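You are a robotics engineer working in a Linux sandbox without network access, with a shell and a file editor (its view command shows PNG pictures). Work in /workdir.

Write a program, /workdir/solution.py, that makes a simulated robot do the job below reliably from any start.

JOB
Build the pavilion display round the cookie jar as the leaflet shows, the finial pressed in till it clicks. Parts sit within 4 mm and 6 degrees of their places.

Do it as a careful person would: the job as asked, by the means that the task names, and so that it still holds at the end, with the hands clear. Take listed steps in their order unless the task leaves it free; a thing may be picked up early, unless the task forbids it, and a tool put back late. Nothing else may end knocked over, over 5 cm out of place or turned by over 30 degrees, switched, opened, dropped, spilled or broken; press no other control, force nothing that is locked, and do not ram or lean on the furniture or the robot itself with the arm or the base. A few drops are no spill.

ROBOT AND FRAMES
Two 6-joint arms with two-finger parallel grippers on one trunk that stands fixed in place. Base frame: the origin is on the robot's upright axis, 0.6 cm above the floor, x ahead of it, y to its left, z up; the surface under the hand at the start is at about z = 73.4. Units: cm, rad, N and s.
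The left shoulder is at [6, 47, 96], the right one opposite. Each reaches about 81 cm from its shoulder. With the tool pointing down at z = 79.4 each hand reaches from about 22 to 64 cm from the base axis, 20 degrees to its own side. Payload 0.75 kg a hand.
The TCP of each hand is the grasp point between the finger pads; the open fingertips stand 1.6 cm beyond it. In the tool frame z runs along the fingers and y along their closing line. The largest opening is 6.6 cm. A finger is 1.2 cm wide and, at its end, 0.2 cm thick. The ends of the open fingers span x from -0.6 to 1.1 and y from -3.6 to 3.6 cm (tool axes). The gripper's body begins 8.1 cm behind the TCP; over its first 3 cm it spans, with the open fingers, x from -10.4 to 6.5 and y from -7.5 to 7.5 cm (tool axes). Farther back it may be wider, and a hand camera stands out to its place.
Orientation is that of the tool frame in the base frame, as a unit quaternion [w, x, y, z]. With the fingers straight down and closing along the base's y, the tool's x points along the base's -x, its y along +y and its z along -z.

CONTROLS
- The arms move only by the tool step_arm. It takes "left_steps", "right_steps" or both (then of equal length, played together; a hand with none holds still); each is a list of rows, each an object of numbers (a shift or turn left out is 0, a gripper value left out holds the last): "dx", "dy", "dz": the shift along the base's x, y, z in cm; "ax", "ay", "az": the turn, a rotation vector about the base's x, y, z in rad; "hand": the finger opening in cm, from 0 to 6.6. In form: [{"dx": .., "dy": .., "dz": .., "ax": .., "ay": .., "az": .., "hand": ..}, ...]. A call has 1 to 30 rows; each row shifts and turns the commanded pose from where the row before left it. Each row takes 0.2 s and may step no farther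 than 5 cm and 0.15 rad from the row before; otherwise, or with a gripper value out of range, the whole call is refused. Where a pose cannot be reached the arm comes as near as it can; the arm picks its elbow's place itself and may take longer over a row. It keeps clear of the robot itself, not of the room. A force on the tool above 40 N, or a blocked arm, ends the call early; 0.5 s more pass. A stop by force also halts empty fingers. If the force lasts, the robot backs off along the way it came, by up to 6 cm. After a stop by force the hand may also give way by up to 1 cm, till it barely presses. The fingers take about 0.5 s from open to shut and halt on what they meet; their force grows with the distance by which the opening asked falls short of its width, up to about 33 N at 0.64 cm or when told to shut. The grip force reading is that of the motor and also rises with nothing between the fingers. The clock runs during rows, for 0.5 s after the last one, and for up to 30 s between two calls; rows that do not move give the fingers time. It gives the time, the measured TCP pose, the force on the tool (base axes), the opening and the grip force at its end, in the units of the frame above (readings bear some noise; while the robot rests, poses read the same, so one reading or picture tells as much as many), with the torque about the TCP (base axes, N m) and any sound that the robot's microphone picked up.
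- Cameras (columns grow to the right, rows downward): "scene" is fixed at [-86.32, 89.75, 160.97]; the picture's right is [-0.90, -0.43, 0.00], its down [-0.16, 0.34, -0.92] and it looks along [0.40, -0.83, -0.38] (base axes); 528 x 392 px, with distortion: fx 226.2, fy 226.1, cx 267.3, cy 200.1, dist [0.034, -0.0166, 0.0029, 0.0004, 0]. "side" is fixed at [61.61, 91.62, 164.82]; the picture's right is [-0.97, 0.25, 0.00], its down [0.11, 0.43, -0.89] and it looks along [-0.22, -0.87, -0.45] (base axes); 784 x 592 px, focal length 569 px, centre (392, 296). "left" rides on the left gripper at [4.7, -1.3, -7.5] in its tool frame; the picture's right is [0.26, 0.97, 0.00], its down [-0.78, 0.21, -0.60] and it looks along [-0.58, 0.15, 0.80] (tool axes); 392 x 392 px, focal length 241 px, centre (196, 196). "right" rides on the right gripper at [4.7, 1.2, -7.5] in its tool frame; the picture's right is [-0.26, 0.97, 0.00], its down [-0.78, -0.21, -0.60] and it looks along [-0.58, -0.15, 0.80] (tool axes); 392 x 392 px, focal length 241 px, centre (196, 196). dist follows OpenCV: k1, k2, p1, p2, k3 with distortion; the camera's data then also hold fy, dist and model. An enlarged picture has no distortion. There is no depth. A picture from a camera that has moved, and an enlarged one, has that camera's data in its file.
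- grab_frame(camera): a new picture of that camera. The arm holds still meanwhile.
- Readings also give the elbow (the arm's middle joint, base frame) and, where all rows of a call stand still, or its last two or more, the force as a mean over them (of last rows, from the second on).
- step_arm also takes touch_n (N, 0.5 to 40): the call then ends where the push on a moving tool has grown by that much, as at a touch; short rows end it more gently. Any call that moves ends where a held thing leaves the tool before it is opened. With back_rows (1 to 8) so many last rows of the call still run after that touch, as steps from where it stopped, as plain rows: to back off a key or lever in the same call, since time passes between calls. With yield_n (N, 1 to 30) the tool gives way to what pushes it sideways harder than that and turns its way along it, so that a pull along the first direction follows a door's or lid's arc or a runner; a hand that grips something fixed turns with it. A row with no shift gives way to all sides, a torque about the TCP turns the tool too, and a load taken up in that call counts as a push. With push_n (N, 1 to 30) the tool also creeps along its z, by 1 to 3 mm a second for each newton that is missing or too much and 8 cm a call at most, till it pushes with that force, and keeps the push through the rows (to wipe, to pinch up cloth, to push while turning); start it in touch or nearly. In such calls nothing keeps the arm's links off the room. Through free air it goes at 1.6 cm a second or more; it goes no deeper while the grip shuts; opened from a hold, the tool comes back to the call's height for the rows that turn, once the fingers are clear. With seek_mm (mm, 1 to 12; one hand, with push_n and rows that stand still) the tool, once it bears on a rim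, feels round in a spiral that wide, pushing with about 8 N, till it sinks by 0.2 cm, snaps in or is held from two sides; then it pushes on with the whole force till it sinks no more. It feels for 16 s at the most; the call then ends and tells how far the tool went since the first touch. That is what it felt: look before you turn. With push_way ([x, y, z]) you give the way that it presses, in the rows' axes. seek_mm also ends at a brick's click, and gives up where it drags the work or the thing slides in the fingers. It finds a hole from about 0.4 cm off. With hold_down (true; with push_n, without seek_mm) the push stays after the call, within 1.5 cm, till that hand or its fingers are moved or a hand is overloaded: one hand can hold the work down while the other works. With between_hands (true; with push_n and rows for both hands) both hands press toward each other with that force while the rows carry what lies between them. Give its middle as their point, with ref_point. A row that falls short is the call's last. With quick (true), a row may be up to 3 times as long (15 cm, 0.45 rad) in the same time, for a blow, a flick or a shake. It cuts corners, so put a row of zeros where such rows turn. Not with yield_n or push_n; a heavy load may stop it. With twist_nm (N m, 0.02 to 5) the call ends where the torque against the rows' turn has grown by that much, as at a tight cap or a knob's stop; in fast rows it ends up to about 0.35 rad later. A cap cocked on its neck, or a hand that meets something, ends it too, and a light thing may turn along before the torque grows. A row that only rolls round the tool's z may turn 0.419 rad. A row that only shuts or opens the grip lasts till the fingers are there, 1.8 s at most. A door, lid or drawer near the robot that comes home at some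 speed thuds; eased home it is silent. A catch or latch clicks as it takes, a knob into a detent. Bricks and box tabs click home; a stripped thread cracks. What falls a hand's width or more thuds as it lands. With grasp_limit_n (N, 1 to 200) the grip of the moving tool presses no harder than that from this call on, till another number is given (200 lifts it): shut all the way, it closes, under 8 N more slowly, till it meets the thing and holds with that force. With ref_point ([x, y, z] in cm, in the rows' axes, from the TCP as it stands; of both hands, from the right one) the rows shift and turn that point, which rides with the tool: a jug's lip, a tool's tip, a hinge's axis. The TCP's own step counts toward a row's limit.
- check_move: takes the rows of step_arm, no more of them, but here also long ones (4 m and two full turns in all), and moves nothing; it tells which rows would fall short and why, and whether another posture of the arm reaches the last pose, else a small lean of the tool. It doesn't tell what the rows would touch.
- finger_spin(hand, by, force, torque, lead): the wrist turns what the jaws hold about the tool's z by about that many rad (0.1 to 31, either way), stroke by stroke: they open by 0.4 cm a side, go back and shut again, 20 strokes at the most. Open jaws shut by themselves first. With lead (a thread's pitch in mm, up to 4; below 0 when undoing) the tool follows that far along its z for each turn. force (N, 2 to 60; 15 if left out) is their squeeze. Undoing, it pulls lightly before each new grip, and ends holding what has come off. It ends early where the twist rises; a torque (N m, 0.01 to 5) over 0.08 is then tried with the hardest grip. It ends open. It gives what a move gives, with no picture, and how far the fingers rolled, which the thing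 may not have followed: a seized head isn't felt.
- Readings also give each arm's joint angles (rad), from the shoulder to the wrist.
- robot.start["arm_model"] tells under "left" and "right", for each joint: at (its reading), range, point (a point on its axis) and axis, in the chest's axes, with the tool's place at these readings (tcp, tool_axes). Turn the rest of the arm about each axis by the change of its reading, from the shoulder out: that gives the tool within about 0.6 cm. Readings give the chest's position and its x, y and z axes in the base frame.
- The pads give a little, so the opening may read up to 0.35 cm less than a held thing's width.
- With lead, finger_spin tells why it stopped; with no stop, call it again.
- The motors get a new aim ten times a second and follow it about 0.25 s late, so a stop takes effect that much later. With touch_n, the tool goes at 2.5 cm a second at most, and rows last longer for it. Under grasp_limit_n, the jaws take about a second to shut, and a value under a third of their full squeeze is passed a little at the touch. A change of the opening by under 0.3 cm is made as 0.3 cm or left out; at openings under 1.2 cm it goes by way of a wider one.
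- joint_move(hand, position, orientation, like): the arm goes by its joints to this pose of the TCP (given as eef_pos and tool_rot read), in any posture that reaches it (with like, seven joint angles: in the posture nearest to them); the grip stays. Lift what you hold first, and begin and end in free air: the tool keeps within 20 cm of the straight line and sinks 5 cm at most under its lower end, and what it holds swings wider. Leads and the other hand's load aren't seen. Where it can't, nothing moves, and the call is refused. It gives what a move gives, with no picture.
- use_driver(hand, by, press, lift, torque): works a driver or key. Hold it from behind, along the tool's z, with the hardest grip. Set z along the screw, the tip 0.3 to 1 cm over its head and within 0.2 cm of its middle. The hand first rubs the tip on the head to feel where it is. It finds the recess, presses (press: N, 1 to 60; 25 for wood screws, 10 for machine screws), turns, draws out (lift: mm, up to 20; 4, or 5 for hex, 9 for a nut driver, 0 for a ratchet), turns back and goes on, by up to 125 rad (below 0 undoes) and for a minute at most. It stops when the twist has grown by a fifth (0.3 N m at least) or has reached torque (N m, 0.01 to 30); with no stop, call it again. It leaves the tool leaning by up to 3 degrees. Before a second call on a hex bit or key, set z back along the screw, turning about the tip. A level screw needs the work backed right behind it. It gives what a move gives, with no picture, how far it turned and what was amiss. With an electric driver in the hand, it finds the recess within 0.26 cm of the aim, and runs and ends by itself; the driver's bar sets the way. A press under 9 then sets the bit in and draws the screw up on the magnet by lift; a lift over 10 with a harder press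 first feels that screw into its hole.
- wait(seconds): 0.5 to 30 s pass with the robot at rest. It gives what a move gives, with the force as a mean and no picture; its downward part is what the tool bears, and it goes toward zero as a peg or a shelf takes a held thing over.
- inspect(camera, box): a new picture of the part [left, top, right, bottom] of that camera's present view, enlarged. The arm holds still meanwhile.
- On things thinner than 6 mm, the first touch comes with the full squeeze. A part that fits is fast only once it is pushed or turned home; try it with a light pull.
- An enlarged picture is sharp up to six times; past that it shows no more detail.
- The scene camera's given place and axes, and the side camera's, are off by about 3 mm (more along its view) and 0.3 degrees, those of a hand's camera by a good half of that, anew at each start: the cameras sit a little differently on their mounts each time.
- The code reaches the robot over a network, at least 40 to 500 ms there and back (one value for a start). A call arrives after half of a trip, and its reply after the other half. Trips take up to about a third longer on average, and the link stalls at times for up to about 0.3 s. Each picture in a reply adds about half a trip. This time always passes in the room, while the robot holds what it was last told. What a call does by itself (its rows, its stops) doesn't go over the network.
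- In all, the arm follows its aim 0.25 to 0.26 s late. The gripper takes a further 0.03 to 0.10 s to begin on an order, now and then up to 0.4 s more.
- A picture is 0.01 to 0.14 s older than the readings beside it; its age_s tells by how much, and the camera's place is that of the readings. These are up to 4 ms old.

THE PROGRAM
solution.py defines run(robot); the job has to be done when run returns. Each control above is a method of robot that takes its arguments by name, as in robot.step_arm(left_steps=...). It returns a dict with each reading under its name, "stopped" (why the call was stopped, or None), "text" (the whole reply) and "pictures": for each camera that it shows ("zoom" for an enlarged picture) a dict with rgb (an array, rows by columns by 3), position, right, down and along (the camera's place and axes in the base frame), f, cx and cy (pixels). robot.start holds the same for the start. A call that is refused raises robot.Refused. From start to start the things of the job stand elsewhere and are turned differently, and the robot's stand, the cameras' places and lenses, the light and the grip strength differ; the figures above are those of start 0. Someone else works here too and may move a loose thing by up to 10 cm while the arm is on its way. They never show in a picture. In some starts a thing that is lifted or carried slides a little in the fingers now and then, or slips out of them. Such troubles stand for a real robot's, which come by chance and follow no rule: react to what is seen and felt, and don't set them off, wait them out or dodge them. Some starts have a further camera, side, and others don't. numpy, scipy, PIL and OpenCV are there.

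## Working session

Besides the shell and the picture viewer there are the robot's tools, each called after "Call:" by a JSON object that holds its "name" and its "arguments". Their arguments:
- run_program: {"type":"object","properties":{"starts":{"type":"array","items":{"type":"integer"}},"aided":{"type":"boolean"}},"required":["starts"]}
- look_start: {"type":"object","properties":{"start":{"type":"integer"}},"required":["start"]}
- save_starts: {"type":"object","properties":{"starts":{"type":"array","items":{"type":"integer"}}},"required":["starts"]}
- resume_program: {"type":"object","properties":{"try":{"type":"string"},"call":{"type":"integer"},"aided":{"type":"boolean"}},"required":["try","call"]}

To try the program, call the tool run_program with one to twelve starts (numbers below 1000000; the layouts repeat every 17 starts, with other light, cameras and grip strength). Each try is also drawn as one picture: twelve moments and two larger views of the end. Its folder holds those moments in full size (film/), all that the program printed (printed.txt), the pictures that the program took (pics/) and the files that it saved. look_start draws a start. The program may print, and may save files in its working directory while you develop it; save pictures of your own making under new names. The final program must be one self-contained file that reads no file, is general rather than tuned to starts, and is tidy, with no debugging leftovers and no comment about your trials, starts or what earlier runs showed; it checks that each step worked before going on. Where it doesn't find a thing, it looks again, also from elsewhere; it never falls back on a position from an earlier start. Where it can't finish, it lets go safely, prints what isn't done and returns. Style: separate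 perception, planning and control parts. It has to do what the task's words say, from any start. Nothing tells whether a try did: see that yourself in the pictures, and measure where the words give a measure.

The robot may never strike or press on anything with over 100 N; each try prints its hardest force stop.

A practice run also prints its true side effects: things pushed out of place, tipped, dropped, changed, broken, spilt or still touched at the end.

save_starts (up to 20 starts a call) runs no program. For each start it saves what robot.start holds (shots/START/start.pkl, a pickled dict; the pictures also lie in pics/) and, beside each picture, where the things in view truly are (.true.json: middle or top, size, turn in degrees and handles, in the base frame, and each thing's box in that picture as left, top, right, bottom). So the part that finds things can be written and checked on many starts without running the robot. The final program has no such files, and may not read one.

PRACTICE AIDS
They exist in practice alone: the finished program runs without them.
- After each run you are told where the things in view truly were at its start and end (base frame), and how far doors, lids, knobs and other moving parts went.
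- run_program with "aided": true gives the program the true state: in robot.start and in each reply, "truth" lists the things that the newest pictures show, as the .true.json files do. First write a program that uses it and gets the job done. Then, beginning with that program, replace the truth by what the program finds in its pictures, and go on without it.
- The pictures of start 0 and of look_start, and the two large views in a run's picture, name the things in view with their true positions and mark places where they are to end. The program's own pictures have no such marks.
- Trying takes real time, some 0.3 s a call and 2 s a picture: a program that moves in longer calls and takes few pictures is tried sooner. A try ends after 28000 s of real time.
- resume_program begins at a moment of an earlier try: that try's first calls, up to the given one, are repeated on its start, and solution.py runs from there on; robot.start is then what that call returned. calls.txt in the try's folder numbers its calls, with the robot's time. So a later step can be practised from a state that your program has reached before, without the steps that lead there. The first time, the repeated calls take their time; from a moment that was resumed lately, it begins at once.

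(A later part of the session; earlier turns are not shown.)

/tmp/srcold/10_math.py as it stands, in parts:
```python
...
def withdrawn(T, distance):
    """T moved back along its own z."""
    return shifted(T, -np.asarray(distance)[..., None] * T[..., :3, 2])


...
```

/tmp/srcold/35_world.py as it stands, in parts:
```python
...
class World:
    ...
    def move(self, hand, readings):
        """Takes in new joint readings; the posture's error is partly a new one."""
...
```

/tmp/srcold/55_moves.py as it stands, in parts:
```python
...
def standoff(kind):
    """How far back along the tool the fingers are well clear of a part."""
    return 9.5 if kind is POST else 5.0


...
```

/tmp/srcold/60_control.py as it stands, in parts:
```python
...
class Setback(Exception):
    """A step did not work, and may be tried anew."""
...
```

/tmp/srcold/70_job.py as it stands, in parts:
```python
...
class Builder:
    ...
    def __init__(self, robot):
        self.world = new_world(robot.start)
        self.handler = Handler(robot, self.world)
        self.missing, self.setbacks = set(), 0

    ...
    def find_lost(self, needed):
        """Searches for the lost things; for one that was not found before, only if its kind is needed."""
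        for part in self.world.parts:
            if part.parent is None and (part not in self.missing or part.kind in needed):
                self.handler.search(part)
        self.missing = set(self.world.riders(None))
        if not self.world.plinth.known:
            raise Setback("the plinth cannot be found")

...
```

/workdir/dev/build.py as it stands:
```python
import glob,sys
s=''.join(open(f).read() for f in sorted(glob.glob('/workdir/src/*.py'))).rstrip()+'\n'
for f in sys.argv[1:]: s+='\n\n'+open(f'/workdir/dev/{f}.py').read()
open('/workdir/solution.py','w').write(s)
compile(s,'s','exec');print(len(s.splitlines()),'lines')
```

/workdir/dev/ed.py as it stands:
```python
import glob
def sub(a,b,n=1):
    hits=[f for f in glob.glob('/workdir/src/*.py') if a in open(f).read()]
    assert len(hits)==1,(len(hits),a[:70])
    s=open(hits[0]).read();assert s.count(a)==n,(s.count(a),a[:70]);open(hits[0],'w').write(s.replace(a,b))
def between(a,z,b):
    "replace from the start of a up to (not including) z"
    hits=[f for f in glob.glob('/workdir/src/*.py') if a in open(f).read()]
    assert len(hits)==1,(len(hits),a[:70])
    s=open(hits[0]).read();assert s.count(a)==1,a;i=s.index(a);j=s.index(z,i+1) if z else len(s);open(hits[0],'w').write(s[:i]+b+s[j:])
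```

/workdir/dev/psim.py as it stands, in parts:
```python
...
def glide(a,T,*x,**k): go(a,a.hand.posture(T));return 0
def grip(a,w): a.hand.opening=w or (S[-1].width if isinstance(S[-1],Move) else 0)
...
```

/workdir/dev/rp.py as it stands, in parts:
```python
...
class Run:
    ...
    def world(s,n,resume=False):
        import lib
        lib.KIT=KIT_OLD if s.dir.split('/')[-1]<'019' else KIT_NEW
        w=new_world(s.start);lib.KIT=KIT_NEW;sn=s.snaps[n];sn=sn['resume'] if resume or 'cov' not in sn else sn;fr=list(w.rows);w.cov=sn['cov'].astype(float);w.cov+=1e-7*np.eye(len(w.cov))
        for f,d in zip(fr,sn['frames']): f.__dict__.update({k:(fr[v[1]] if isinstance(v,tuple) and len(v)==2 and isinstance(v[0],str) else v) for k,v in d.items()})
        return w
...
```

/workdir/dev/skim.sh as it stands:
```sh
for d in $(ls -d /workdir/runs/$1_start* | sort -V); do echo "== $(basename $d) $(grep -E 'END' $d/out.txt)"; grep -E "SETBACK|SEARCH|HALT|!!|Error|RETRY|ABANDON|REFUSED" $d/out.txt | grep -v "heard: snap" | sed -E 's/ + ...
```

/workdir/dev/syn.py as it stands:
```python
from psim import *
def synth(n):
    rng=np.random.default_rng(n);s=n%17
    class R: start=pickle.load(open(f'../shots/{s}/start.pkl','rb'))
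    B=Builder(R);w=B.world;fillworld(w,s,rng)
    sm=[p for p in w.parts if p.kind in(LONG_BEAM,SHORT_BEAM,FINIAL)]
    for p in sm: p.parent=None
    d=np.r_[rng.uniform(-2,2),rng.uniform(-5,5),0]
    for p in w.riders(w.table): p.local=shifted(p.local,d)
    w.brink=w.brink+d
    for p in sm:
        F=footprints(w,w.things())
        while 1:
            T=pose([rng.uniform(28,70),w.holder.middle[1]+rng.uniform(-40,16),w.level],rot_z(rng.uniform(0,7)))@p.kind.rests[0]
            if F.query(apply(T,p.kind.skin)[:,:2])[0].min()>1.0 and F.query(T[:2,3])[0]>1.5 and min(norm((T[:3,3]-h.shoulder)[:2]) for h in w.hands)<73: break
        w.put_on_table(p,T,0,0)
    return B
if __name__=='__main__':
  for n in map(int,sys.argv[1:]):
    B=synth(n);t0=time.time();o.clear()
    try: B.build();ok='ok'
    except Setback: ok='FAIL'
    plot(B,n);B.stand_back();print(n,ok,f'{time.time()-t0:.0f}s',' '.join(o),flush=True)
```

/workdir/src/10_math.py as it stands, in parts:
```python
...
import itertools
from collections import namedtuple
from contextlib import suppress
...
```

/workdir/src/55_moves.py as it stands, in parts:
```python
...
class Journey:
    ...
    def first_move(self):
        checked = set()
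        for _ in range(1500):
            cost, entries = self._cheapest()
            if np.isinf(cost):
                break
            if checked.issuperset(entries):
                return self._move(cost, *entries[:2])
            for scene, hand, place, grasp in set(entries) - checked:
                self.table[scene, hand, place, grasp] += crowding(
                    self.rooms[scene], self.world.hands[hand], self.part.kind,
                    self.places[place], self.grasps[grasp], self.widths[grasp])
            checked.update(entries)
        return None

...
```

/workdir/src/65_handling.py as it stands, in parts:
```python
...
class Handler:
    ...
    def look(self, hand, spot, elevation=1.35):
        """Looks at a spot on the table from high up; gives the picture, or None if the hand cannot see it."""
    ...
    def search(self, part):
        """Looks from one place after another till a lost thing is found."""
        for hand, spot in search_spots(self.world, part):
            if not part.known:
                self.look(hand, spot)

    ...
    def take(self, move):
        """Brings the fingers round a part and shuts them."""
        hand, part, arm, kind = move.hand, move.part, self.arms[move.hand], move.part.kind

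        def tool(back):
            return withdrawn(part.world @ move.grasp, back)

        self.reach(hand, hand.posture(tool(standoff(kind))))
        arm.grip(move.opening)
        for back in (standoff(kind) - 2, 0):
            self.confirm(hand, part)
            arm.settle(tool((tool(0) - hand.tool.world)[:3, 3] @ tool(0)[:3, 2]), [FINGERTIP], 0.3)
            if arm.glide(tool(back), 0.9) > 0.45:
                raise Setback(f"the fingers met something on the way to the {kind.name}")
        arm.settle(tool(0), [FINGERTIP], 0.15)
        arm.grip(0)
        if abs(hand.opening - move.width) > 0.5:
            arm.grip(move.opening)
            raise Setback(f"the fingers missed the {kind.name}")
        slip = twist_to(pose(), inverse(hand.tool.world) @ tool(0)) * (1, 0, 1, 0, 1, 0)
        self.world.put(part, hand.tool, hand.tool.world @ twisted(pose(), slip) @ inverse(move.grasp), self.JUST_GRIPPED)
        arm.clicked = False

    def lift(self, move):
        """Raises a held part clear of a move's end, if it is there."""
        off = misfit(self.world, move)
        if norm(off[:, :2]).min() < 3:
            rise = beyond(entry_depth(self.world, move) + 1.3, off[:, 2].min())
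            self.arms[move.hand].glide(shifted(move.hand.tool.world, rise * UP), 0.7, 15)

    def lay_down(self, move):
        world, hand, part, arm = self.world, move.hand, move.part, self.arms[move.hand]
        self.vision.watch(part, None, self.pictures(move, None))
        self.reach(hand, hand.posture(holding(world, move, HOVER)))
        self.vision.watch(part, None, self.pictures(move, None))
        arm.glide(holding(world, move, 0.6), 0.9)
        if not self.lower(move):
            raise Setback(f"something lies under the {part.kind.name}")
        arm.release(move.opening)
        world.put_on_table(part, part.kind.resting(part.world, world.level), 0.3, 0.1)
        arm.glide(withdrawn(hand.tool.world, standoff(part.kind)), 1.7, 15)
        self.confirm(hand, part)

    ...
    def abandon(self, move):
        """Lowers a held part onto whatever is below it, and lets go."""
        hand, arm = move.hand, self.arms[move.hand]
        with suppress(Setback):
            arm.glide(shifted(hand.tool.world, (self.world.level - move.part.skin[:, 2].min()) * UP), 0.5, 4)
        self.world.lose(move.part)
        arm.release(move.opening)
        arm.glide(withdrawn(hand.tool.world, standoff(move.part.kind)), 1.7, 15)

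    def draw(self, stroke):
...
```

```bash
cd /workdir/dev; cat > /tmp/e.py <<'EOF'
from ed import *
sub("for _ in range(1500):","for _ in range(4000):")
sub('''            if arm.glide(tool(back), 0.9) > 0.45:
                raise Setback(''','''            if arm.glide(tool(back), 0.9) > 0.45:
                self.look_again(move)
                raise Setback(''')
sub('''            arm.grip(move.opening)
            raise Setback(f"the fingers missed''','''            arm.grip(move.opening)
            self.look_again(move)
            raise Setback(f"the fingers missed''')
sub('''    def lift(self, move):''','''    def back_off(self, move):
        """Draws the open fingers back from a move's part."""
        self.arms[move.hand].glide(withdrawn(move.hand.tool.world, standoff(move.part.kind)), 1.7, 15)

    def look_again(self, move):
        """Leaves a part that could not be taken, and checks it and its neighbours from above."""
        self.back_off(move)
        self.look(move.hand, move.part.middle)

    def lift(self, move):''')
sub("        arm.glide(withdrawn(hand.tool.world, standoff(part.kind)), 1.7, 15)\n","        self.back_off(move)\n",2)
sub("        arm.glide(withdrawn(hand.tool.world, standoff(move.part.kind)), 1.7, 15)\n","        self.back_off(move)\n")
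sub("from collections import namedtuple","from collections import Counter, namedtuple")
sub("self.missing, self.setbacks = set(), 0","self.vain_searches, self.setbacks = Counter(), 0")
between('''        """Searches for the lost things;''','''        if not self.world.plinth.known:''','''        """Searches for each lost thing once, and up to three times if its kind is needed."""
        for part in self.world.parts:
            if part.parent is None and self.vain_searches[part] < (3 if part.kind in needed else 1):
                self.handler.search(part)
            self.vain_searches[part] = 0 if part.known else self.vain_searches[part] + (part.kind in needed) or 1
''')
EOF
PYTHONPATH=. python /tmp/e.py; grep -n "def find_lost" -A10 ../src/70_job.py
```

```text
40:    def find_lost(self, needed):
41-        """Searches for each lost thing once, and up to three times if its kind is needed."""
42-        for part in self.world.parts:
43-            if part.parent is None and self.vain_searches[part] < (3 if part.kind in needed else 1):
44-                self.handler.search(part)
45-            self.vain_searches[part] = 0 if part.known else self.vain_searches[part] + (part.kind in needed) or 1
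46-        if not self.world.plinth.known:
47-            raise Setback("the plinth cannot be found")
48-
49-    def take_stock(self):
50-        self.handler.wake()
```

```bash
cd /workdir/dev; cat > /tmp/e.py <<'EOF'
from ed import *
between('''                self.handler.search(part)
            self.vain''','''        if not self.world.plinth.known:''','''                self.handler.search(part)
                self.vain_searches[part] += 1
            if part.known:
                del self.vain_searches[part]
''')
EOF
PYTHONPATH=. python /tmp/e.py; python build.py log s1; python -m pyflakes ../solution.py 2>&1 | head; time python psim.py 3 6; (nohup python syn.py $(seq 100 167) > /tmp/syn.txt 2>&1 &)
```

```text
2426 lines
python3.13: No module named pyflakes
3 ok 16s co:r0(0.3) DRAW-sh:r[-7. -3.] po:l2(0.6) po:l1(0.3) po:r2(0.8) po:l4(0.9) lo:r4(0.7) lo:l5(0.5)* lo:r1(0.1) sh:l4(0.6) sh:r5(0.7) wi:r2(0.6) st:r2(0.8) fi:r2(0.6>1.0)
6 ok 22s co:r0(0.0) po:l1(0.4) po:r2(0.6) po:l0(0.1) po:l1(0.4) lo:l1(0.4) lo:l18(0.6)* lo:r9(0.8) sh:l3(0.8) sh:l1(0.3) wi:r1(0.1) st:r1(0.3) fi:l2(0.6>1.0)
real	0m38.055s
user	0m36.728s
sys	0m0.954s
```

Call:
{"name": "run_program", "arguments": {"starts": [170000,170012,1001,1002,1004,1005,1006,1007,1009,1010,1011,1012], "aided": true}}

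```text
start 170000: the program ran to its end; ended at 1157 s after 817 calls; force stops 0; side effects: none; picture: runs/020_start170000/film.png
truly, at the start (base frame, cm): pavilion plinth middle [52.3, -35.3, 74.4], turned 176.0 degrees; post middle [30.6, 12.1, 81.6], turned -89.0 degrees; post middle [30.7, 7.6, 81.6], turned -89.0 degrees; post middle [30.8, 3.1, 81.6], turned -89.0 degrees; post middle [30.8, -1.4, 81.6], turned -89.0 degrees; cookie jar middle [35.9, -34.7, 75.9], turned -91.0 degrees; long beam middle [48.8, -13.9, 73.8], turned -125.0 degrees; long beam middle [54.8, 4.8, 73.8], turned 68.0 degrees; short beam middle [28.8, -22.1, 73.8], turned -103.0 degrees; short beam middle [66.9, -15.3, 73.8], turned 127.0 degrees; wide roof middle [49.2, -63.9, 75.7], turned 111.0 degrees; steep roof middle [28.1, -51.2, 77.6], turned -152.0 degrees; finial middle [52.7, 8.0, 73.8], turned -125.0 degrees; post holder middle [30.8, 3.1, 74.2], turned -89.0 degrees
truly, at the end (base frame, cm): pavilion plinth middle [52.3, -35.3, 74.4], turned 176.0 degrees; post middle [44.9, -41.0, 82.0], turned -91.0 degrees; post middle [45.6, -31.0, 82.0], turned -91.0 degrees; post middle [59.5, -31.9, 82.0], turned -136.0 degrees; cookie jar middle [52.3, -36.5, 77.9], turned -101.0 degrees; long beam middle [52.6, -31.5, 86.6], turned 176.0 degrees; wide roof middle [52.3, -36.4, 91.7], turned 176.0 degrees; steep roof middle [52.3, -36.4, 97.2], turned 176.0 degrees; finial middle [52.3, -36.4, 102.9], turned -42.0 degrees
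The pavilion is built, and the finial has clicked in.

start 170012: the program ran to its end; ended at 1296 s after 894 calls; force stops 0; side effects: none; picture: runs/020_start170012/film.png
truly, at the start (base frame, cm): pavilion plinth middle [39.4, -12.2, 74.9], turned 2.0 degrees; post middle [39.2, 22.6, 82.1], turned -94.0 degrees; post middle [38.9, 18.1, 82.1], turned -94.0 degrees; post middle [38.6, 13.6, 82.1], turned -94.0 degrees; post middle [38.3, 9.1, 82.1], turned -94.0 degrees; cookie jar middle [36.9, -29.3, 76.4], turned -33.0 degrees; long beam middle [55.6, 11.7, 74.3], turned 67.0 degrees; long beam middle [55.1, 27.7, 74.3], turned -159.0 degrees; short beam middle [70.7, 16.4, 74.3], turned 148.0 degrees; short beam middle [58.7, -7.3, 74.3], turned 137.0 degrees; wide roof middle [53.8, -39.0, 76.2], turned 85.0 degrees; steep roof middle [35.9, -49.4, 78.1], turned 18.0 degrees; finial middle [59.4, -16.8, 74.3], turned 110.0 degrees; post holder middle [38.6, 13.6, 74.7], turned -94.0 degrees
truly, at the end (base frame, cm): pavilion plinth middle [39.0, -11.9, 74.9], turned 4.0 degrees; post middle [32.3, -16.2, 82.5], turned 21.0 degrees; post middle [45.5, -5.2, 82.5], turned -58.0 degrees; post middle [31.6, -6.2, 82.5], turned -115.0 degrees; post middle [46.2, -15.2, 82.5], turned -81.0 degrees; cookie jar middle [38.9, -10.7, 78.4], turned -7.0 degrees; long beam middle [39.3, -15.6, 87.1], turned 4.0 degrees; long beam middle [38.6, -5.7, 87.1], turned -176.0 degrees; short beam middle [31.9, -11.1, 88.7], turned 94.0 degrees; short beam middle [45.9, -10.1, 88.7], turned 94.0 degrees; wide roof middle [38.9, -10.7, 92.2], turned 4.0 degrees; steep roof middle [38.8, -10.7, 97.7], turned 4.0 degrees; finial middle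 [38.8, -10.7, 103.4], turned 76.0 degrees
The pavilion is built, and the finial has clicked in.

start 1001: the program ran to its end; ended at 1006 s after 766 calls; force stops 0; side effects: none; picture: runs/020_start1001/film.png
truly, at the start (base frame, cm): pavilion plinth middle [41.3, -31.9, 76.1], turned 174.0 degrees; post middle [34.2, 10.9, 83.2], turned -102.0 degrees; post middle [33.2, 6.5, 83.2], turned -102.0 degrees; post middle [32.3, 2.1, 83.2], turned -102.0 degrees; post middle [31.3, -2.3, 83.2], turned -102.0 degrees; cookie jar middle [60.4, -34.9, 77.5], turned -120.0 degrees; long beam middle [50.8, 21.5, 75.5], turned -2.0 degrees; long beam middle [47.3, 8.6, 75.5], turned -38.0 degrees; short beam middle [32.0, 27.2, 75.5], turned -127.0 degrees; short beam middle [69.6, -21.5, 75.5], turned 161.0 degrees; wide roof middle [54.2, -57.8, 77.4], turned -86.0 degrees; steep roof middle [36.8, -50.4, 79.2], turned -169.0 degrees; finial middle [33.3, -12.5, 75.5], turned -178.0 degrees; post holder middle [32.3, 2.1, 75.9], turned -102.0 degrees
truly, at the end (base frame, cm): pavilion plinth middle [41.3, -31.9, 76.1], turned 174.0 degrees; post middle [33.7, -37.3, 83.6], turned -96.0 degrees; post middle [34.7, -27.4, 83.6], turned -171.0 degrees; post middle [47.7, -38.7, 83.6], turned -156.0 degrees; post middle [48.6, -28.7, 83.6], turned -141.0 degrees; cookie jar middle [41.3, -33.1, 79.5], turned -87.0 degrees; long beam middle [40.7, -38.0, 88.2], turned 174.0 degrees; long beam middle [41.7, -28.0, 88.2], turned 175.0 degrees; wide roof middle [41.2, -33.1, 93.3], turned -5.0 degrees; steep roof middle [41.3, -33.1, 98.8], turned 175.0 degrees; finial middle [41.3, -33.1, 104.5], turned 176.0 degrees
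The pavilion is built, and the finial has clicked in.

start 1002: the program ran to its end; ended at 1232 s after 954 calls; force stops 0; side effects: none; picture: runs/020_start1002/film.png
truly, at the start (base frame, cm): pavilion plinth middle [44.0, -13.3, 74.5], turned 4.0 degrees; post middle [33.2, 25.9, 81.6], turned -82.0 degrees; post middle [33.9, 21.4, 81.6], turned -82.0 degrees; post middle [34.5, 17.0, 81.6], turned -82.0 degrees; post middle [35.2, 12.5, 81.6], turned -82.0 degrees; cookie jar middle [61.6, -14.0, 75.9], turned -99.0 degrees; long beam middle [59.2, 13.1, 73.9], turned 166.0 degrees; long beam middle [44.9, 30.9, 73.9], turned 135.0 degrees; short beam middle [56.2, 29.2, 73.9], turned -57.0 degrees; short beam middle [54.5, 3.9, 73.9], turned 23.0 degrees; wide roof middle [60.1, -40.9, 75.8], turned 108.0 degrees; steep roof middle [40.7, -39.4, 77.6], turned -103.0 degrees; finial middle [38.6, 16.4, 73.9], turned -87.0 degrees; post holder middle [34.5, 17.0, 74.3], turned -82.0 degrees
truly, at the end (base frame, cm): pavilion plinth middle [44.0, -13.3, 74.5], turned 4.0 degrees; post middle [37.2, -17.6, 82.0], turned -27.0 degrees; post middle [51.2, -16.7, 82.0], turned -144.0 degrees; post middle [50.6, -6.7, 82.0], turned -68.0 degrees; cookie jar middle [44.0, -12.1, 77.9], turned -130.0 degrees; short beam middle [37.0, -12.6, 88.2], turned -86.0 degrees; short beam middle [51.0, -11.7, 88.2], turned 94.0 degrees; wide roof middle [43.9, -12.2, 91.7], turned -176.0 degrees; steep roof middle [43.9, -12.2, 97.2], turned -176.0 degrees; finial middle [43.9, -12.2, 103.0], turned 117.0 degrees
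The pavilion is built, and the finial has clicked in.

start 1004: the program ran to its end; ended at 1298 s after 797 calls; force stops 0; side effects: none; picture: runs/020_start1004/film.png
truly, at the start (base frame, cm): pavilion plinth middle [35.9, -26.2, 75.8], turned -1.0 degrees; post middle [29.7, 7.1, 83.0], turned -91.0 degrees; post middle [29.6, 2.6, 83.0], turned -91.0 degrees; post middle [29.6, -1.9, 83.0], turned -91.0 degrees; post middle [29.5, -6.4, 83.0], turned -91.0 degrees; cookie jar middle [30.0, -47.4, 77.3], turned -59.0 degrees; long beam middle [63.6, -23.4, 75.2], turned -45.0 degrees; long beam middle [66.8, -5.1, 75.2], turned 74.0 degrees; short beam middle [51.2, -9.2, 75.2], turned -138.0 degrees; short beam middle [51.1, 4.2, 75.2], turned 7.0 degrees; wide roof middle [51.8, -57.6, 77.1], turned 54.0 degrees; steep roof middle [29.7, -62.7, 79.0], turned 153.0 degrees; finial middle [52.1, -33.4, 75.2], turned 107.0 degrees; post holder middle [29.6, -1.9, 75.6], turned -91.0 degrees
truly, at the end (base frame, cm): pavilion plinth middle [36.0, -26.2, 75.8], turned -1.0 degrees; post middle [28.9, -29.9, 83.4], turned -164.0 degrees; post middle [29.1, -19.9, 83.4], turned -105.0 degrees; post middle [43.1, -20.1, 83.4], turned -139.0 degrees; post middle [42.9, -30.1, 83.4], turned -119.0 degrees; cookie jar middle [36.0, -25.0, 79.3], turned -24.0 degrees; long beam middle [35.9, -30.0, 88.0], turned 179.0 degrees; long beam middle [36.1, -20.0, 88.0], turned -1.0 degrees; wide roof middle [35.9, -25.0, 93.1], turned -1.0 degrees; steep roof middle [35.9, -25.1, 98.6], turned 179.0 degrees; finial middle [35.9, -25.1, 104.3], turned -179.0 degrees
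The pavilion is built, and the finial has clicked in.

start 1005: the program ran to its end; ended at 1173 s after 891 calls; force stops 0; side effects: none; picture: runs/020_start1005/film.png
truly, at the start (base frame, cm): pavilion plinth middle [65.4, -13.4, 75.2], turned 103.0 degrees; post middle [31.8, 22.7, 82.4], turned -85.0 degrees; post middle [32.2, 18.2, 82.4], turned -85.0 degrees; post middle [32.6, 13.7, 82.4], turned -85.0 degrees; post middle [33.0, 9.3, 82.4], turned -85.0 degrees; cookie jar middle [46.2, -35.4, 76.7], turned -149.0 degrees; long beam middle [49.3, -4.8, 74.6], turned 107.0 degrees; long beam middle [45.0, 16.4, 74.6], turned 141.0 degrees; short beam middle [67.9, 11.8, 74.6], turned -153.0 degrees; short beam middle [34.8, -12.8, 74.6], turned 45.0 degrees; wide roof middle [47.1, -53.4, 76.5], turned -171.0 degrees; steep roof middle [47.5, -20.6, 78.4], turned 82.0 degrees; finial middle [34.5, -28.2, 74.6], turned 166.0 degrees; post holder middle [32.6, 13.7, 75.0], turned -85.0 degrees
truly, at the end (base frame, cm): pavilion plinth middle [53.6, -19.1, 75.2], turned 94.0 degrees; post middle [46.9, -12.5, 82.8], turned -25.0 degrees; post middle [48.0, -26.5, 82.8], turned 170.0 degrees; post middle [57.9, -25.8, 82.8], turned -158.0 degrees; post middle [56.9, -11.8, 82.8], turned -113.0 degrees; cookie jar middle [52.5, -19.1, 78.7], turned -128.0 degrees; long beam middle [47.5, -19.5, 87.4], turned -86.0 degrees; long beam middle [57.5, -18.8, 87.4], turned 94.0 degrees; short beam middle [53.0, -26.2, 89.0], turned 4.0 degrees; short beam middle [51.9, -12.1, 89.0], turned 4.0 degrees; wide roof middle [52.4, -19.2, 92.5], turned 94.0 degrees; steep roof middle [52.4, -19.2, 98.0], turned -86.0 degrees; finial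 middle [52.4, -19.2, 103.7], turned -92.0 degrees
The pavilion is built, and the finial has clicked in.

start 1006: the program ran to its end; ended at 1235 s after 902 calls; force stops 0; side effects: none; picture: runs/020_start1006/film.png
truly, at the start (base frame, cm): pavilion plinth middle [50.3, -6.2, 75.8], turned -91.0 degrees; post middle [39.0, 28.4, 83.0], turned -95.0 degrees; post middle [38.7, 24.0, 83.0], turned -95.0 degrees; post middle [38.3, 19.5, 83.0], turned -95.0 degrees; post middle [37.9, 15.0, 83.0], turned -95.0 degrees; cookie jar middle [50.5, -24.2, 77.3], turned 38.0 degrees; long beam middle [36.4, -8.9, 75.2], turned 83.0 degrees; long beam middle [60.3, 11.8, 75.2], turned -29.0 degrees; short beam middle [67.9, -11.4, 75.2], turned -65.0 degrees; short beam middle [59.4, 26.5, 75.2], turned -108.0 degrees; wide roof middle [55.8, -50.2, 77.1], turned -47.0 degrees; steep roof middle [35.0, -39.2, 79.0], turned -115.0 degrees; finial middle [31.4, -11.5, 75.2], turned -71.0 degrees; post holder middle [38.3, 19.5, 75.6], turned -95.0 degrees
truly, at the end (base frame, cm): pavilion plinth middle [50.1, -6.2, 75.8], turned -92.0 degrees; post middle [46.1, -13.1, 83.4], turned 134.0 degrees; post middle [56.6, 0.6, 83.4], turned -43.0 degrees; post middle [46.6, 0.9, 83.4], turned -79.0 degrees; post middle [56.1, -13.4, 83.4], turned -168.0 degrees; cookie jar middle [51.4, -6.2, 79.3], turned 26.0 degrees; long beam middle [56.3, -6.5, 88.0], turned 88.0 degrees; long beam middle [46.3, -6.1, 88.0], turned -92.0 degrees; short beam middle [51.0, -13.3, 89.6], turned 178.0 degrees; short beam middle [51.6, 0.7, 89.6], turned -2.0 degrees; wide roof middle [51.3, -6.4, 93.1], turned 88.0 degrees; steep roof middle [51.4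, -6.3, 98.5], turned 88.0 degrees; finial middle [51.4, -6.3, 104.3], turned -87.0 degrees
The pavilion is built, and the finial has clicked in.

start 1007: the program ran to its end; ended at 1059 s after 750 calls; force stops 0; side effects: none; picture: runs/020_start1007/film.png
truly, at the start (base frame, cm): pavilion plinth middle [50.0, -39.9, 74.6], turned -6.0 degrees; post middle [33.4, 12.1, 81.7], turned -105.0 degrees; post middle [32.2, 7.8, 81.7], turned -105.0 degrees; post middle [31.0, 3.5, 81.7], turned -105.0 degrees; post middle [29.9, -0.9, 81.7], turned -105.0 degrees; cookie jar middle [39.3, -23.2, 76.0], turned -134.0 degrees; long beam middle [52.8, 8.5, 74.0], turned -29.0 degrees; long beam middle [63.7, -17.0, 74.0], turned 106.0 degrees; short beam middle [50.4, -15.1, 74.0], turned 87.0 degrees; short beam middle [39.5, 12.0, 74.0], turned -94.0 degrees; wide roof middle [39.0, -68.2, 75.9], turned 86.0 degrees; steep roof middle [28.7, -46.2, 77.7], turned -83.0 degrees; finial middle [27.1, -32.4, 74.0], turned -62.0 degrees; post holder middle [31.0, 3.5, 74.4], turned -105.0 degrees
truly, at the end (base frame, cm): pavilion plinth middle [50.0, -39.9, 74.6], turned -6.0 degrees; post middle [42.7, -42.9, 82.1], turned -112.0 degrees; post middle [43.8, -32.9, 82.1], turned -111.0 degrees; post middle [56.6, -44.5, 82.1], turned -159.0 degrees; post middle [57.7, -34.5, 82.1], turned -157.0 degrees; cookie jar middle [50.3, -38.6, 78.0], turned -161.0 degrees; long beam middle [49.7, -43.6, 86.8], turned 174.0 degrees; long beam middle [50.7, -33.7, 86.8], turned -6.0 degrees; short beam middle [43.3, -37.9, 88.4], turned -97.0 degrees; wide roof middle [50.3, -38.7, 91.9], turned 174.0 degrees; steep roof middle [50.3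, -38.8, 97.3], turned -6.0 degrees; finial middle [50.3, -38.8, 103.1], turned 148.0 degrees
The pavilion is built, and the finial has clicked in.

start 1009: the program ran to its end; ended at 1256 s after 760 calls; force stops 0; side effects: none; picture: runs/020_start1009/film.png
truly, at the start (base frame, cm): pavilion plinth middle [39.5, -7.7, 75.1], turned 3.0 degrees; post middle [28.7, 29.8, 82.2], turned -84.0 degrees; post middle [29.1, 25.3, 82.2], turned -84.0 degrees; post middle [29.6, 20.8, 82.2], turned -84.0 degrees; post middle [30.0, 16.3, 82.2], turned -84.0 degrees; cookie jar middle [52.8, -23.0, 76.5], turned 50.0 degrees; long beam middle [58.0, 13.6, 74.5], turned -169.0 degrees; long beam middle [31.5, 37.9, 74.5], turned -3.0 degrees; short beam middle [44.1, 25.8, 74.5], turned -52.0 degrees; short beam middle [59.7, 7.9, 74.5], turned -4.0 degrees; wide roof middle [62.1, -38.4, 76.4], turned 101.0 degrees; steep roof middle [42.0, -38.2, 78.2], turned 82.0 degrees; finial middle [37.5, 20.3, 74.5], turned -98.0 degrees; post holder middle [29.6, 20.8, 74.9], turned -84.0 degrees
truly, at the end (base frame, cm): pavilion plinth middle [39.5, -7.7, 75.1], turned 3.0 degrees; post middle [46.1, -1.2, 82.6], turned -41.0 degrees; wide roof middle [39.3, -6.5, 92.3], turned -177.0 degrees; steep roof middle [39.3, -6.6, 97.8], turned 3.0 degrees; finial middle [39.3, -6.6, 103.6], turned 154.0 degrees; post holder middle [29.4, 20.9, 74.9], turned -84.0 degrees
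The pavilion is built, and the finial has clicked in.

start 1010: the program ran to its end; ended at 1191 s after 855 calls; force stops 0; side effects: none; picture: runs/020_start1010/film.png
truly, at the start (base frame, cm): pavilion plinth middle [47.1, -12.7, 74.9], turned -178.0 degrees; post middle [28.3, 19.2, 82.0], turned -68.0 degrees; post middle [30.0, 15.0, 82.0], turned -68.0 degrees; post middle [31.6, 10.9, 82.0], turned -68.0 degrees; post middle [33.3, 6.7, 82.0], turned -68.0 degrees; cookie jar middle [38.9, -55.5, 76.3], turned 88.0 degrees; long beam middle [39.9, 16.2, 74.3], turned 93.0 degrees; long beam middle [46.6, 12.6, 74.3], turned -81.0 degrees; short beam middle [63.7, -0.1, 74.3], turned 65.0 degrees; short beam middle [66.1, 15.9, 74.3], turned 38.0 degrees; wide roof middle [56.0, -56.9, 76.2], turned 105.0 degrees; steep roof middle [45.3, -36.1, 78.0], turned 162.0 degrees; finial middle [42.4, 22.9, 74.3], turned -55.0 degrees; post holder middle [31.6, 10.9, 74.7], turned -68.0 degrees
truly, at the end (base frame, cm): pavilion plinth middle [47.1, -12.7, 74.9], turned -178.0 degrees; post middle [39.9, -9.2, 82.4], turned -14.0 degrees; post middle [40.3, -19.2, 82.4], turned -148.0 degrees; post middle [53.9, -8.6, 82.4], turned -102.0 degrees; cookie jar middle [47.2, -13.8, 78.3], turned 149.0 degrees; wide roof middle [47.1, -14.0, 92.2], turned -178.0 degrees; steep roof middle [47.0, -13.9, 97.6], turned -178.0 degrees; finial middle [47.0, -13.9, 103.4], turned -51.0 degrees
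The pavilion is built, and the finial has clicked in.

start 1011: the program ran to its end; ended at 1309 s after 904 calls; force stops 0; side effects: none; picture: runs/020_start1011/film.png
truly, at the start (base frame, cm): pavilion plinth middle [51.6, -10.4, 75.6], turned 83.0 degrees; post middle [30.3, 31.1, 82.8], turned -85.0 degrees; post middle [30.7, 26.6, 82.8], turned -85.0 degrees; post middle [31.0, 22.1, 82.8], turned -85.0 degrees; post middle [31.4, 17.6, 82.8], turned -85.0 degrees; cookie jar middle [36.0, -24.7, 77.1], turned 65.0 degrees; long beam middle [49.1, 5.1, 75.0], turned -175.0 degrees; long beam middle [45.0, 17.9, 75.0], turned -104.0 degrees; short beam middle [40.9, 37.0, 75.0], turned 44.0 degrees; short beam middle [68.1, 17.4, 75.0], turned 27.0 degrees; wide roof middle [54.6, -37.9, 76.9], turned -74.0 degrees; steep roof middle [37.8, -36.1, 78.8], turned 98.0 degrees; finial middle [61.8, 9.7, 75.0], turned 160.0 degrees; post holder middle [31.0, 22.1, 75.4], turned -85.0 degrees
truly, at the end (base frame, cm): pavilion plinth middle [51.6, -10.3, 75.6], turned 83.0 degrees; post middle [46.3, -2.6, 83.2], turned -52.0 degrees; post middle [44.5, -16.5, 83.2], turned 38.0 degrees; post middle [54.5, -17.8, 83.2], turned 173.0 degrees; post middle [56.3, -3.9, 83.2], turned -99.0 degrees; cookie jar middle [50.5, -10.1, 79.1], turned 106.0 degrees; long beam middle [55.4, -10.8, 87.8], turned -97.0 degrees; long beam middle [45.5, -9.5, 87.8], turned -97.0 degrees; short beam middle [49.5, -17.1, 89.4], turned 173.0 degrees; short beam middle [51.3, -3.2, 89.4], turned -7.0 degrees; wide roof middle [50.3, -10.2, 92.9], turned 83.0 degrees; steep roof middle [50.3, -10.2, 98.4], turned -97.0 degrees; finial middle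 [50.3, -10.2, 104.1], turned -87.0 degrees; post holder middle [31.0, 22.1, 75.4], turned -85.0 degrees
The pavilion is built, and the finial has clicked in.

start 1012: the program ran to its end; ended at 1962 s after 1258 calls; force stops 0; side effects: none; picture: runs/020_start1012/film.png
truly, at the start (base frame, cm): pavilion plinth middle [55.8, -15.6, 74.8], turned 85.0 degrees; post middle [30.6, 16.4, 81.9], turned -90.0 degrees; post middle [30.6, 11.9, 81.9], turned -90.0 degrees; post middle [30.6, 7.4, 81.9], turned -90.0 degrees; post middle [30.6, 2.9, 81.9], turned -90.0 degrees; cookie jar middle [39.2, -40.5, 76.2], turned -137.0 degrees; long beam middle [34.3, 31.0, 74.2], turned -1.0 degrees; long beam middle [52.6, 14.2, 74.2], turned 107.0 degrees; short beam middle [44.5, 4.5, 74.2], turned 72.0 degrees; short beam middle [68.9, 15.9, 74.2], turned -71.0 degrees; wide roof middle [55.1, -45.0, 76.1], turned 95.0 degrees; steep roof middle [39.3, -26.3, 77.9], turned -80.0 degrees; finial middle [39.9, 20.1, 74.2], turned -62.0 degrees; post holder middle [30.6, 7.4, 74.6], turned -90.0 degrees
truly, at the end (base frame, cm): pavilion plinth middle [55.8, -15.6, 74.8], turned 85.0 degrees; post middle [48.9, -22.2, 82.3], turned 172.0 degrees; post middle [58.9, -22.9, 82.3], turned -156.0 degrees; post middle [50.5, -8.3, 82.4], turned -110.0 degrees; post middle [60.4, -8.9, 82.4], turned -176.0 degrees; cookie jar middle [54.7, -15.5, 78.2], turned 173.0 degrees; long beam middle [49.7, -15.4, 87.0], turned -97.0 degrees; long beam middle [59.8, -15.8, 87.0], turned 83.0 degrees; short beam middle [55.6, -8.7, 88.6], turned -2.0 degrees; short beam middle [53.8, -22.6, 88.6], turned 177.0 degrees; wide roof middle [51.4,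 -18.0, 92.7], turned 55.0 degrees; steep roof middle [51.9, -18.1, 98.1], turned -125.0 degrees; finial middle [52.4, -18.1, 103.9], turned 163.0 degrees
Stopped, because no finial can be found. Not in place: finial.
```

```bash
cd /workdir; sh dev/skim.sh 020; grep -c ok /tmp/syn.txt; grep FAIL /tmp/syn.txt | cut -c1-400
```

```text
== 020_start1001 [766] END t=1006 real=1779 cpu=55
[51] SETBACK the cookie jar is not where it was;
== 020_start1002 [954] END t=1232 real=2455 cpu=81
[458] !! step_arm stopped in row 7 (left hand): the held thing left the tool; the commanded pose is now the me;[458] SETBACK the left arm stopped short;[460] SEARCH long0 [56.92 12.47 88.89];[841] SETBACK the finial is not home;[892] !! step_arm stopped in row 2 (right hand): the held thing left the tool; the commanded pose is now the m;[892] SETBACK the right arm stopped short;
== 020_start1004 [797] END t=1297 real=1894 cpu=58
[103] SEARCH long1 [59.23 -6.18 75.18];[156] SETBACK the post does not show where it was put;[156] SEARCH post2 [ 43.16 -20.1 83.35];[376] RETRY post0;[460] SETBACK the long beam is not where it was;[460] SEARCH long0 [ 69.44 -18.48 75.19];[479] SEARCH long0 [ 59.39 -19.48 75.19];
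== 020_start1005 [891] END t=1173 real=1897 cpu=71
[126] SEARCH plinth [ 50.02 -18.88 75.05];[196] SEARCH short1 [61.36 17.68 74.52];
== 020_start1006 [902] END t=1235 real=2996 cpu=68
[109] SEARCH short0 [ 60.29 -15.12 75.22];[127] SEARCH short0 [ 54.77 -19.17 75.21];[146] SEARCH short0 [ 63.55 -24.02 75.2 ];[556] RETRY short1;[822] SETBACK the finial is not home;
== 020_start1007 [750] END t=1059 real=1826 cpu=79
[103] SEARCH long0 [ 56.02 -19.25 74.08];
== 020_start1009 [760] END t=1255 real=2498 cpu=61
[253] RETRY post2;
== 020_start1010 [855] END t=1191 real=2282 cpu=66
[119] SEARCH short0 [56.34 2.69 74.21];[178] SEARCH short1 [59.21 19.13 74.17];
== 020_start1011 [904] END t=1309 real=2185 cpu=61
[144] SEARCH short0 [63.17 22.53 74.87];[194] RETRY post3;[325] RETRY post2;
== 020_start1012 [1258] END t=1962 real=3095 cpu=94
[120] SEARCH short1 [60.34 15.93 74.26];[906] SETBACK the finial is not home;[966] SETBACK the finial is not home;[1025] SETBACK the finial does not show where it was put;[1025] SEARCH finial [ 53.92 -15.57 103.24];[1091] SETBACK no finial can be found;[1091] SEARCH finial [ 53.92 -15.57 103.24];[1154] SETBACK no finial can be found;[1154] SEARCH finial [ 53.92 -15.57 103.24];[1254] SETBACK the plinth cannot be found;[1254] SEARCH plinth [ 52.5 -17.52 74.75];[1257] SETBACK no finial can be found;
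== 020_start170000 [817] END t=1157 real=1884 cpu=62
[46] SEARCH steep [ 28.86 -51.87 77.53];[106] SEARCH short1 [ 60.58 -19.94 73.73];[224] SEARCH leafle [ 76.83 -57.14 86.14];[754] SETBACK the finial is not home;
== 020_start170012 [894] END t=1296 real=2727 cpu=74
[102] SEARCH long0 [47.84 12.1 74.38];[120] SEARCH short0 [ 56.27 -14.37 74.38];[352] RETRY post2;[816] SETBACK the finial is not home;
62
111 FAIL 24s co:r0(0.1) po:r1(0.5) po:r0(0.3) po:r1(0.5) po:r1(0.6) lo:r5(0.6) lo:l6(0.0)* lo:r2(0.6) sh:r1(0.3) <NO SHORT BEAM CAN BE BROUGHT TO ITS SEAT>
117 FAIL 28s co:r0(0.0) DRAW-lo:l[-7.  4.] DRAW-sh:r[-8. -2.] po:r0(0.0) po:r0(0.3) po:r1(0.5) po:r2(0.6) lo:r0(0.0) lo:l5(0.5)* lo:r0(0.0) sh:r1(0.0) sh:r1(0.4) wi:r0(0.0) st:r0(0.1) <NO FINIAL CAN BE BROUGHT TO ITS SEAT>
129 FAIL 31s co:r0(0.1) po:r0(0.1) po:r0(0.3) po:r1(0.5) po:r2(0.6) lo:l4(0.1)* lo:r1(0.3) lo:l7(0.6)* lo:r0(0.3) sh:r0(0.1) sh:l10(0.9)* sh:r0(0.0) wi:r0(0.0) st:r0(0.1) <NO FINIAL CAN BE BROUGHT TO ITS SEAT>
139 FAIL 22s DRAW-pl:l[-2. -2.] co:r0(0.3) sh:r4(0.3)* po:l1(0.5) po:r4(0.9) po:l0(0.1) po:l2(0.6) lo:l5(0.8) lo:r4(0.1) sh:l1(0.5) sh:r0(0.1) wi:r2(0.6) st:r3(0.8) <NO FINIAL CAN BE BROUGHT TO ITS SEAT>
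159 FAIL 60s co:r0(0.0) DRAW-sh:r[-2. -8.] sh:r4(0.5)* po:l1(0.4) po:r2(0.6) po:l0(0.1) po:l1(0.4) lo:l3(0.3) DRAW-lo:l[4. 3.] DRAW-lo:l[2. 5.] DRAW-lo:l[-0.  3.] DRAW-lo:l[-1. -3.] DRAW-lo:l[-0.  3.] DRAW-lo:l[-1. -3.] <LOOP>
165 FAIL 28s co:r0(0.0) po:l1(0.6) po:r1(0.6) po:l0(0.3) po:l4(0.8) lo:l3(0.7) <NO LONG BEAM CAN BE BROUGHT TO ITS SEAT>
```

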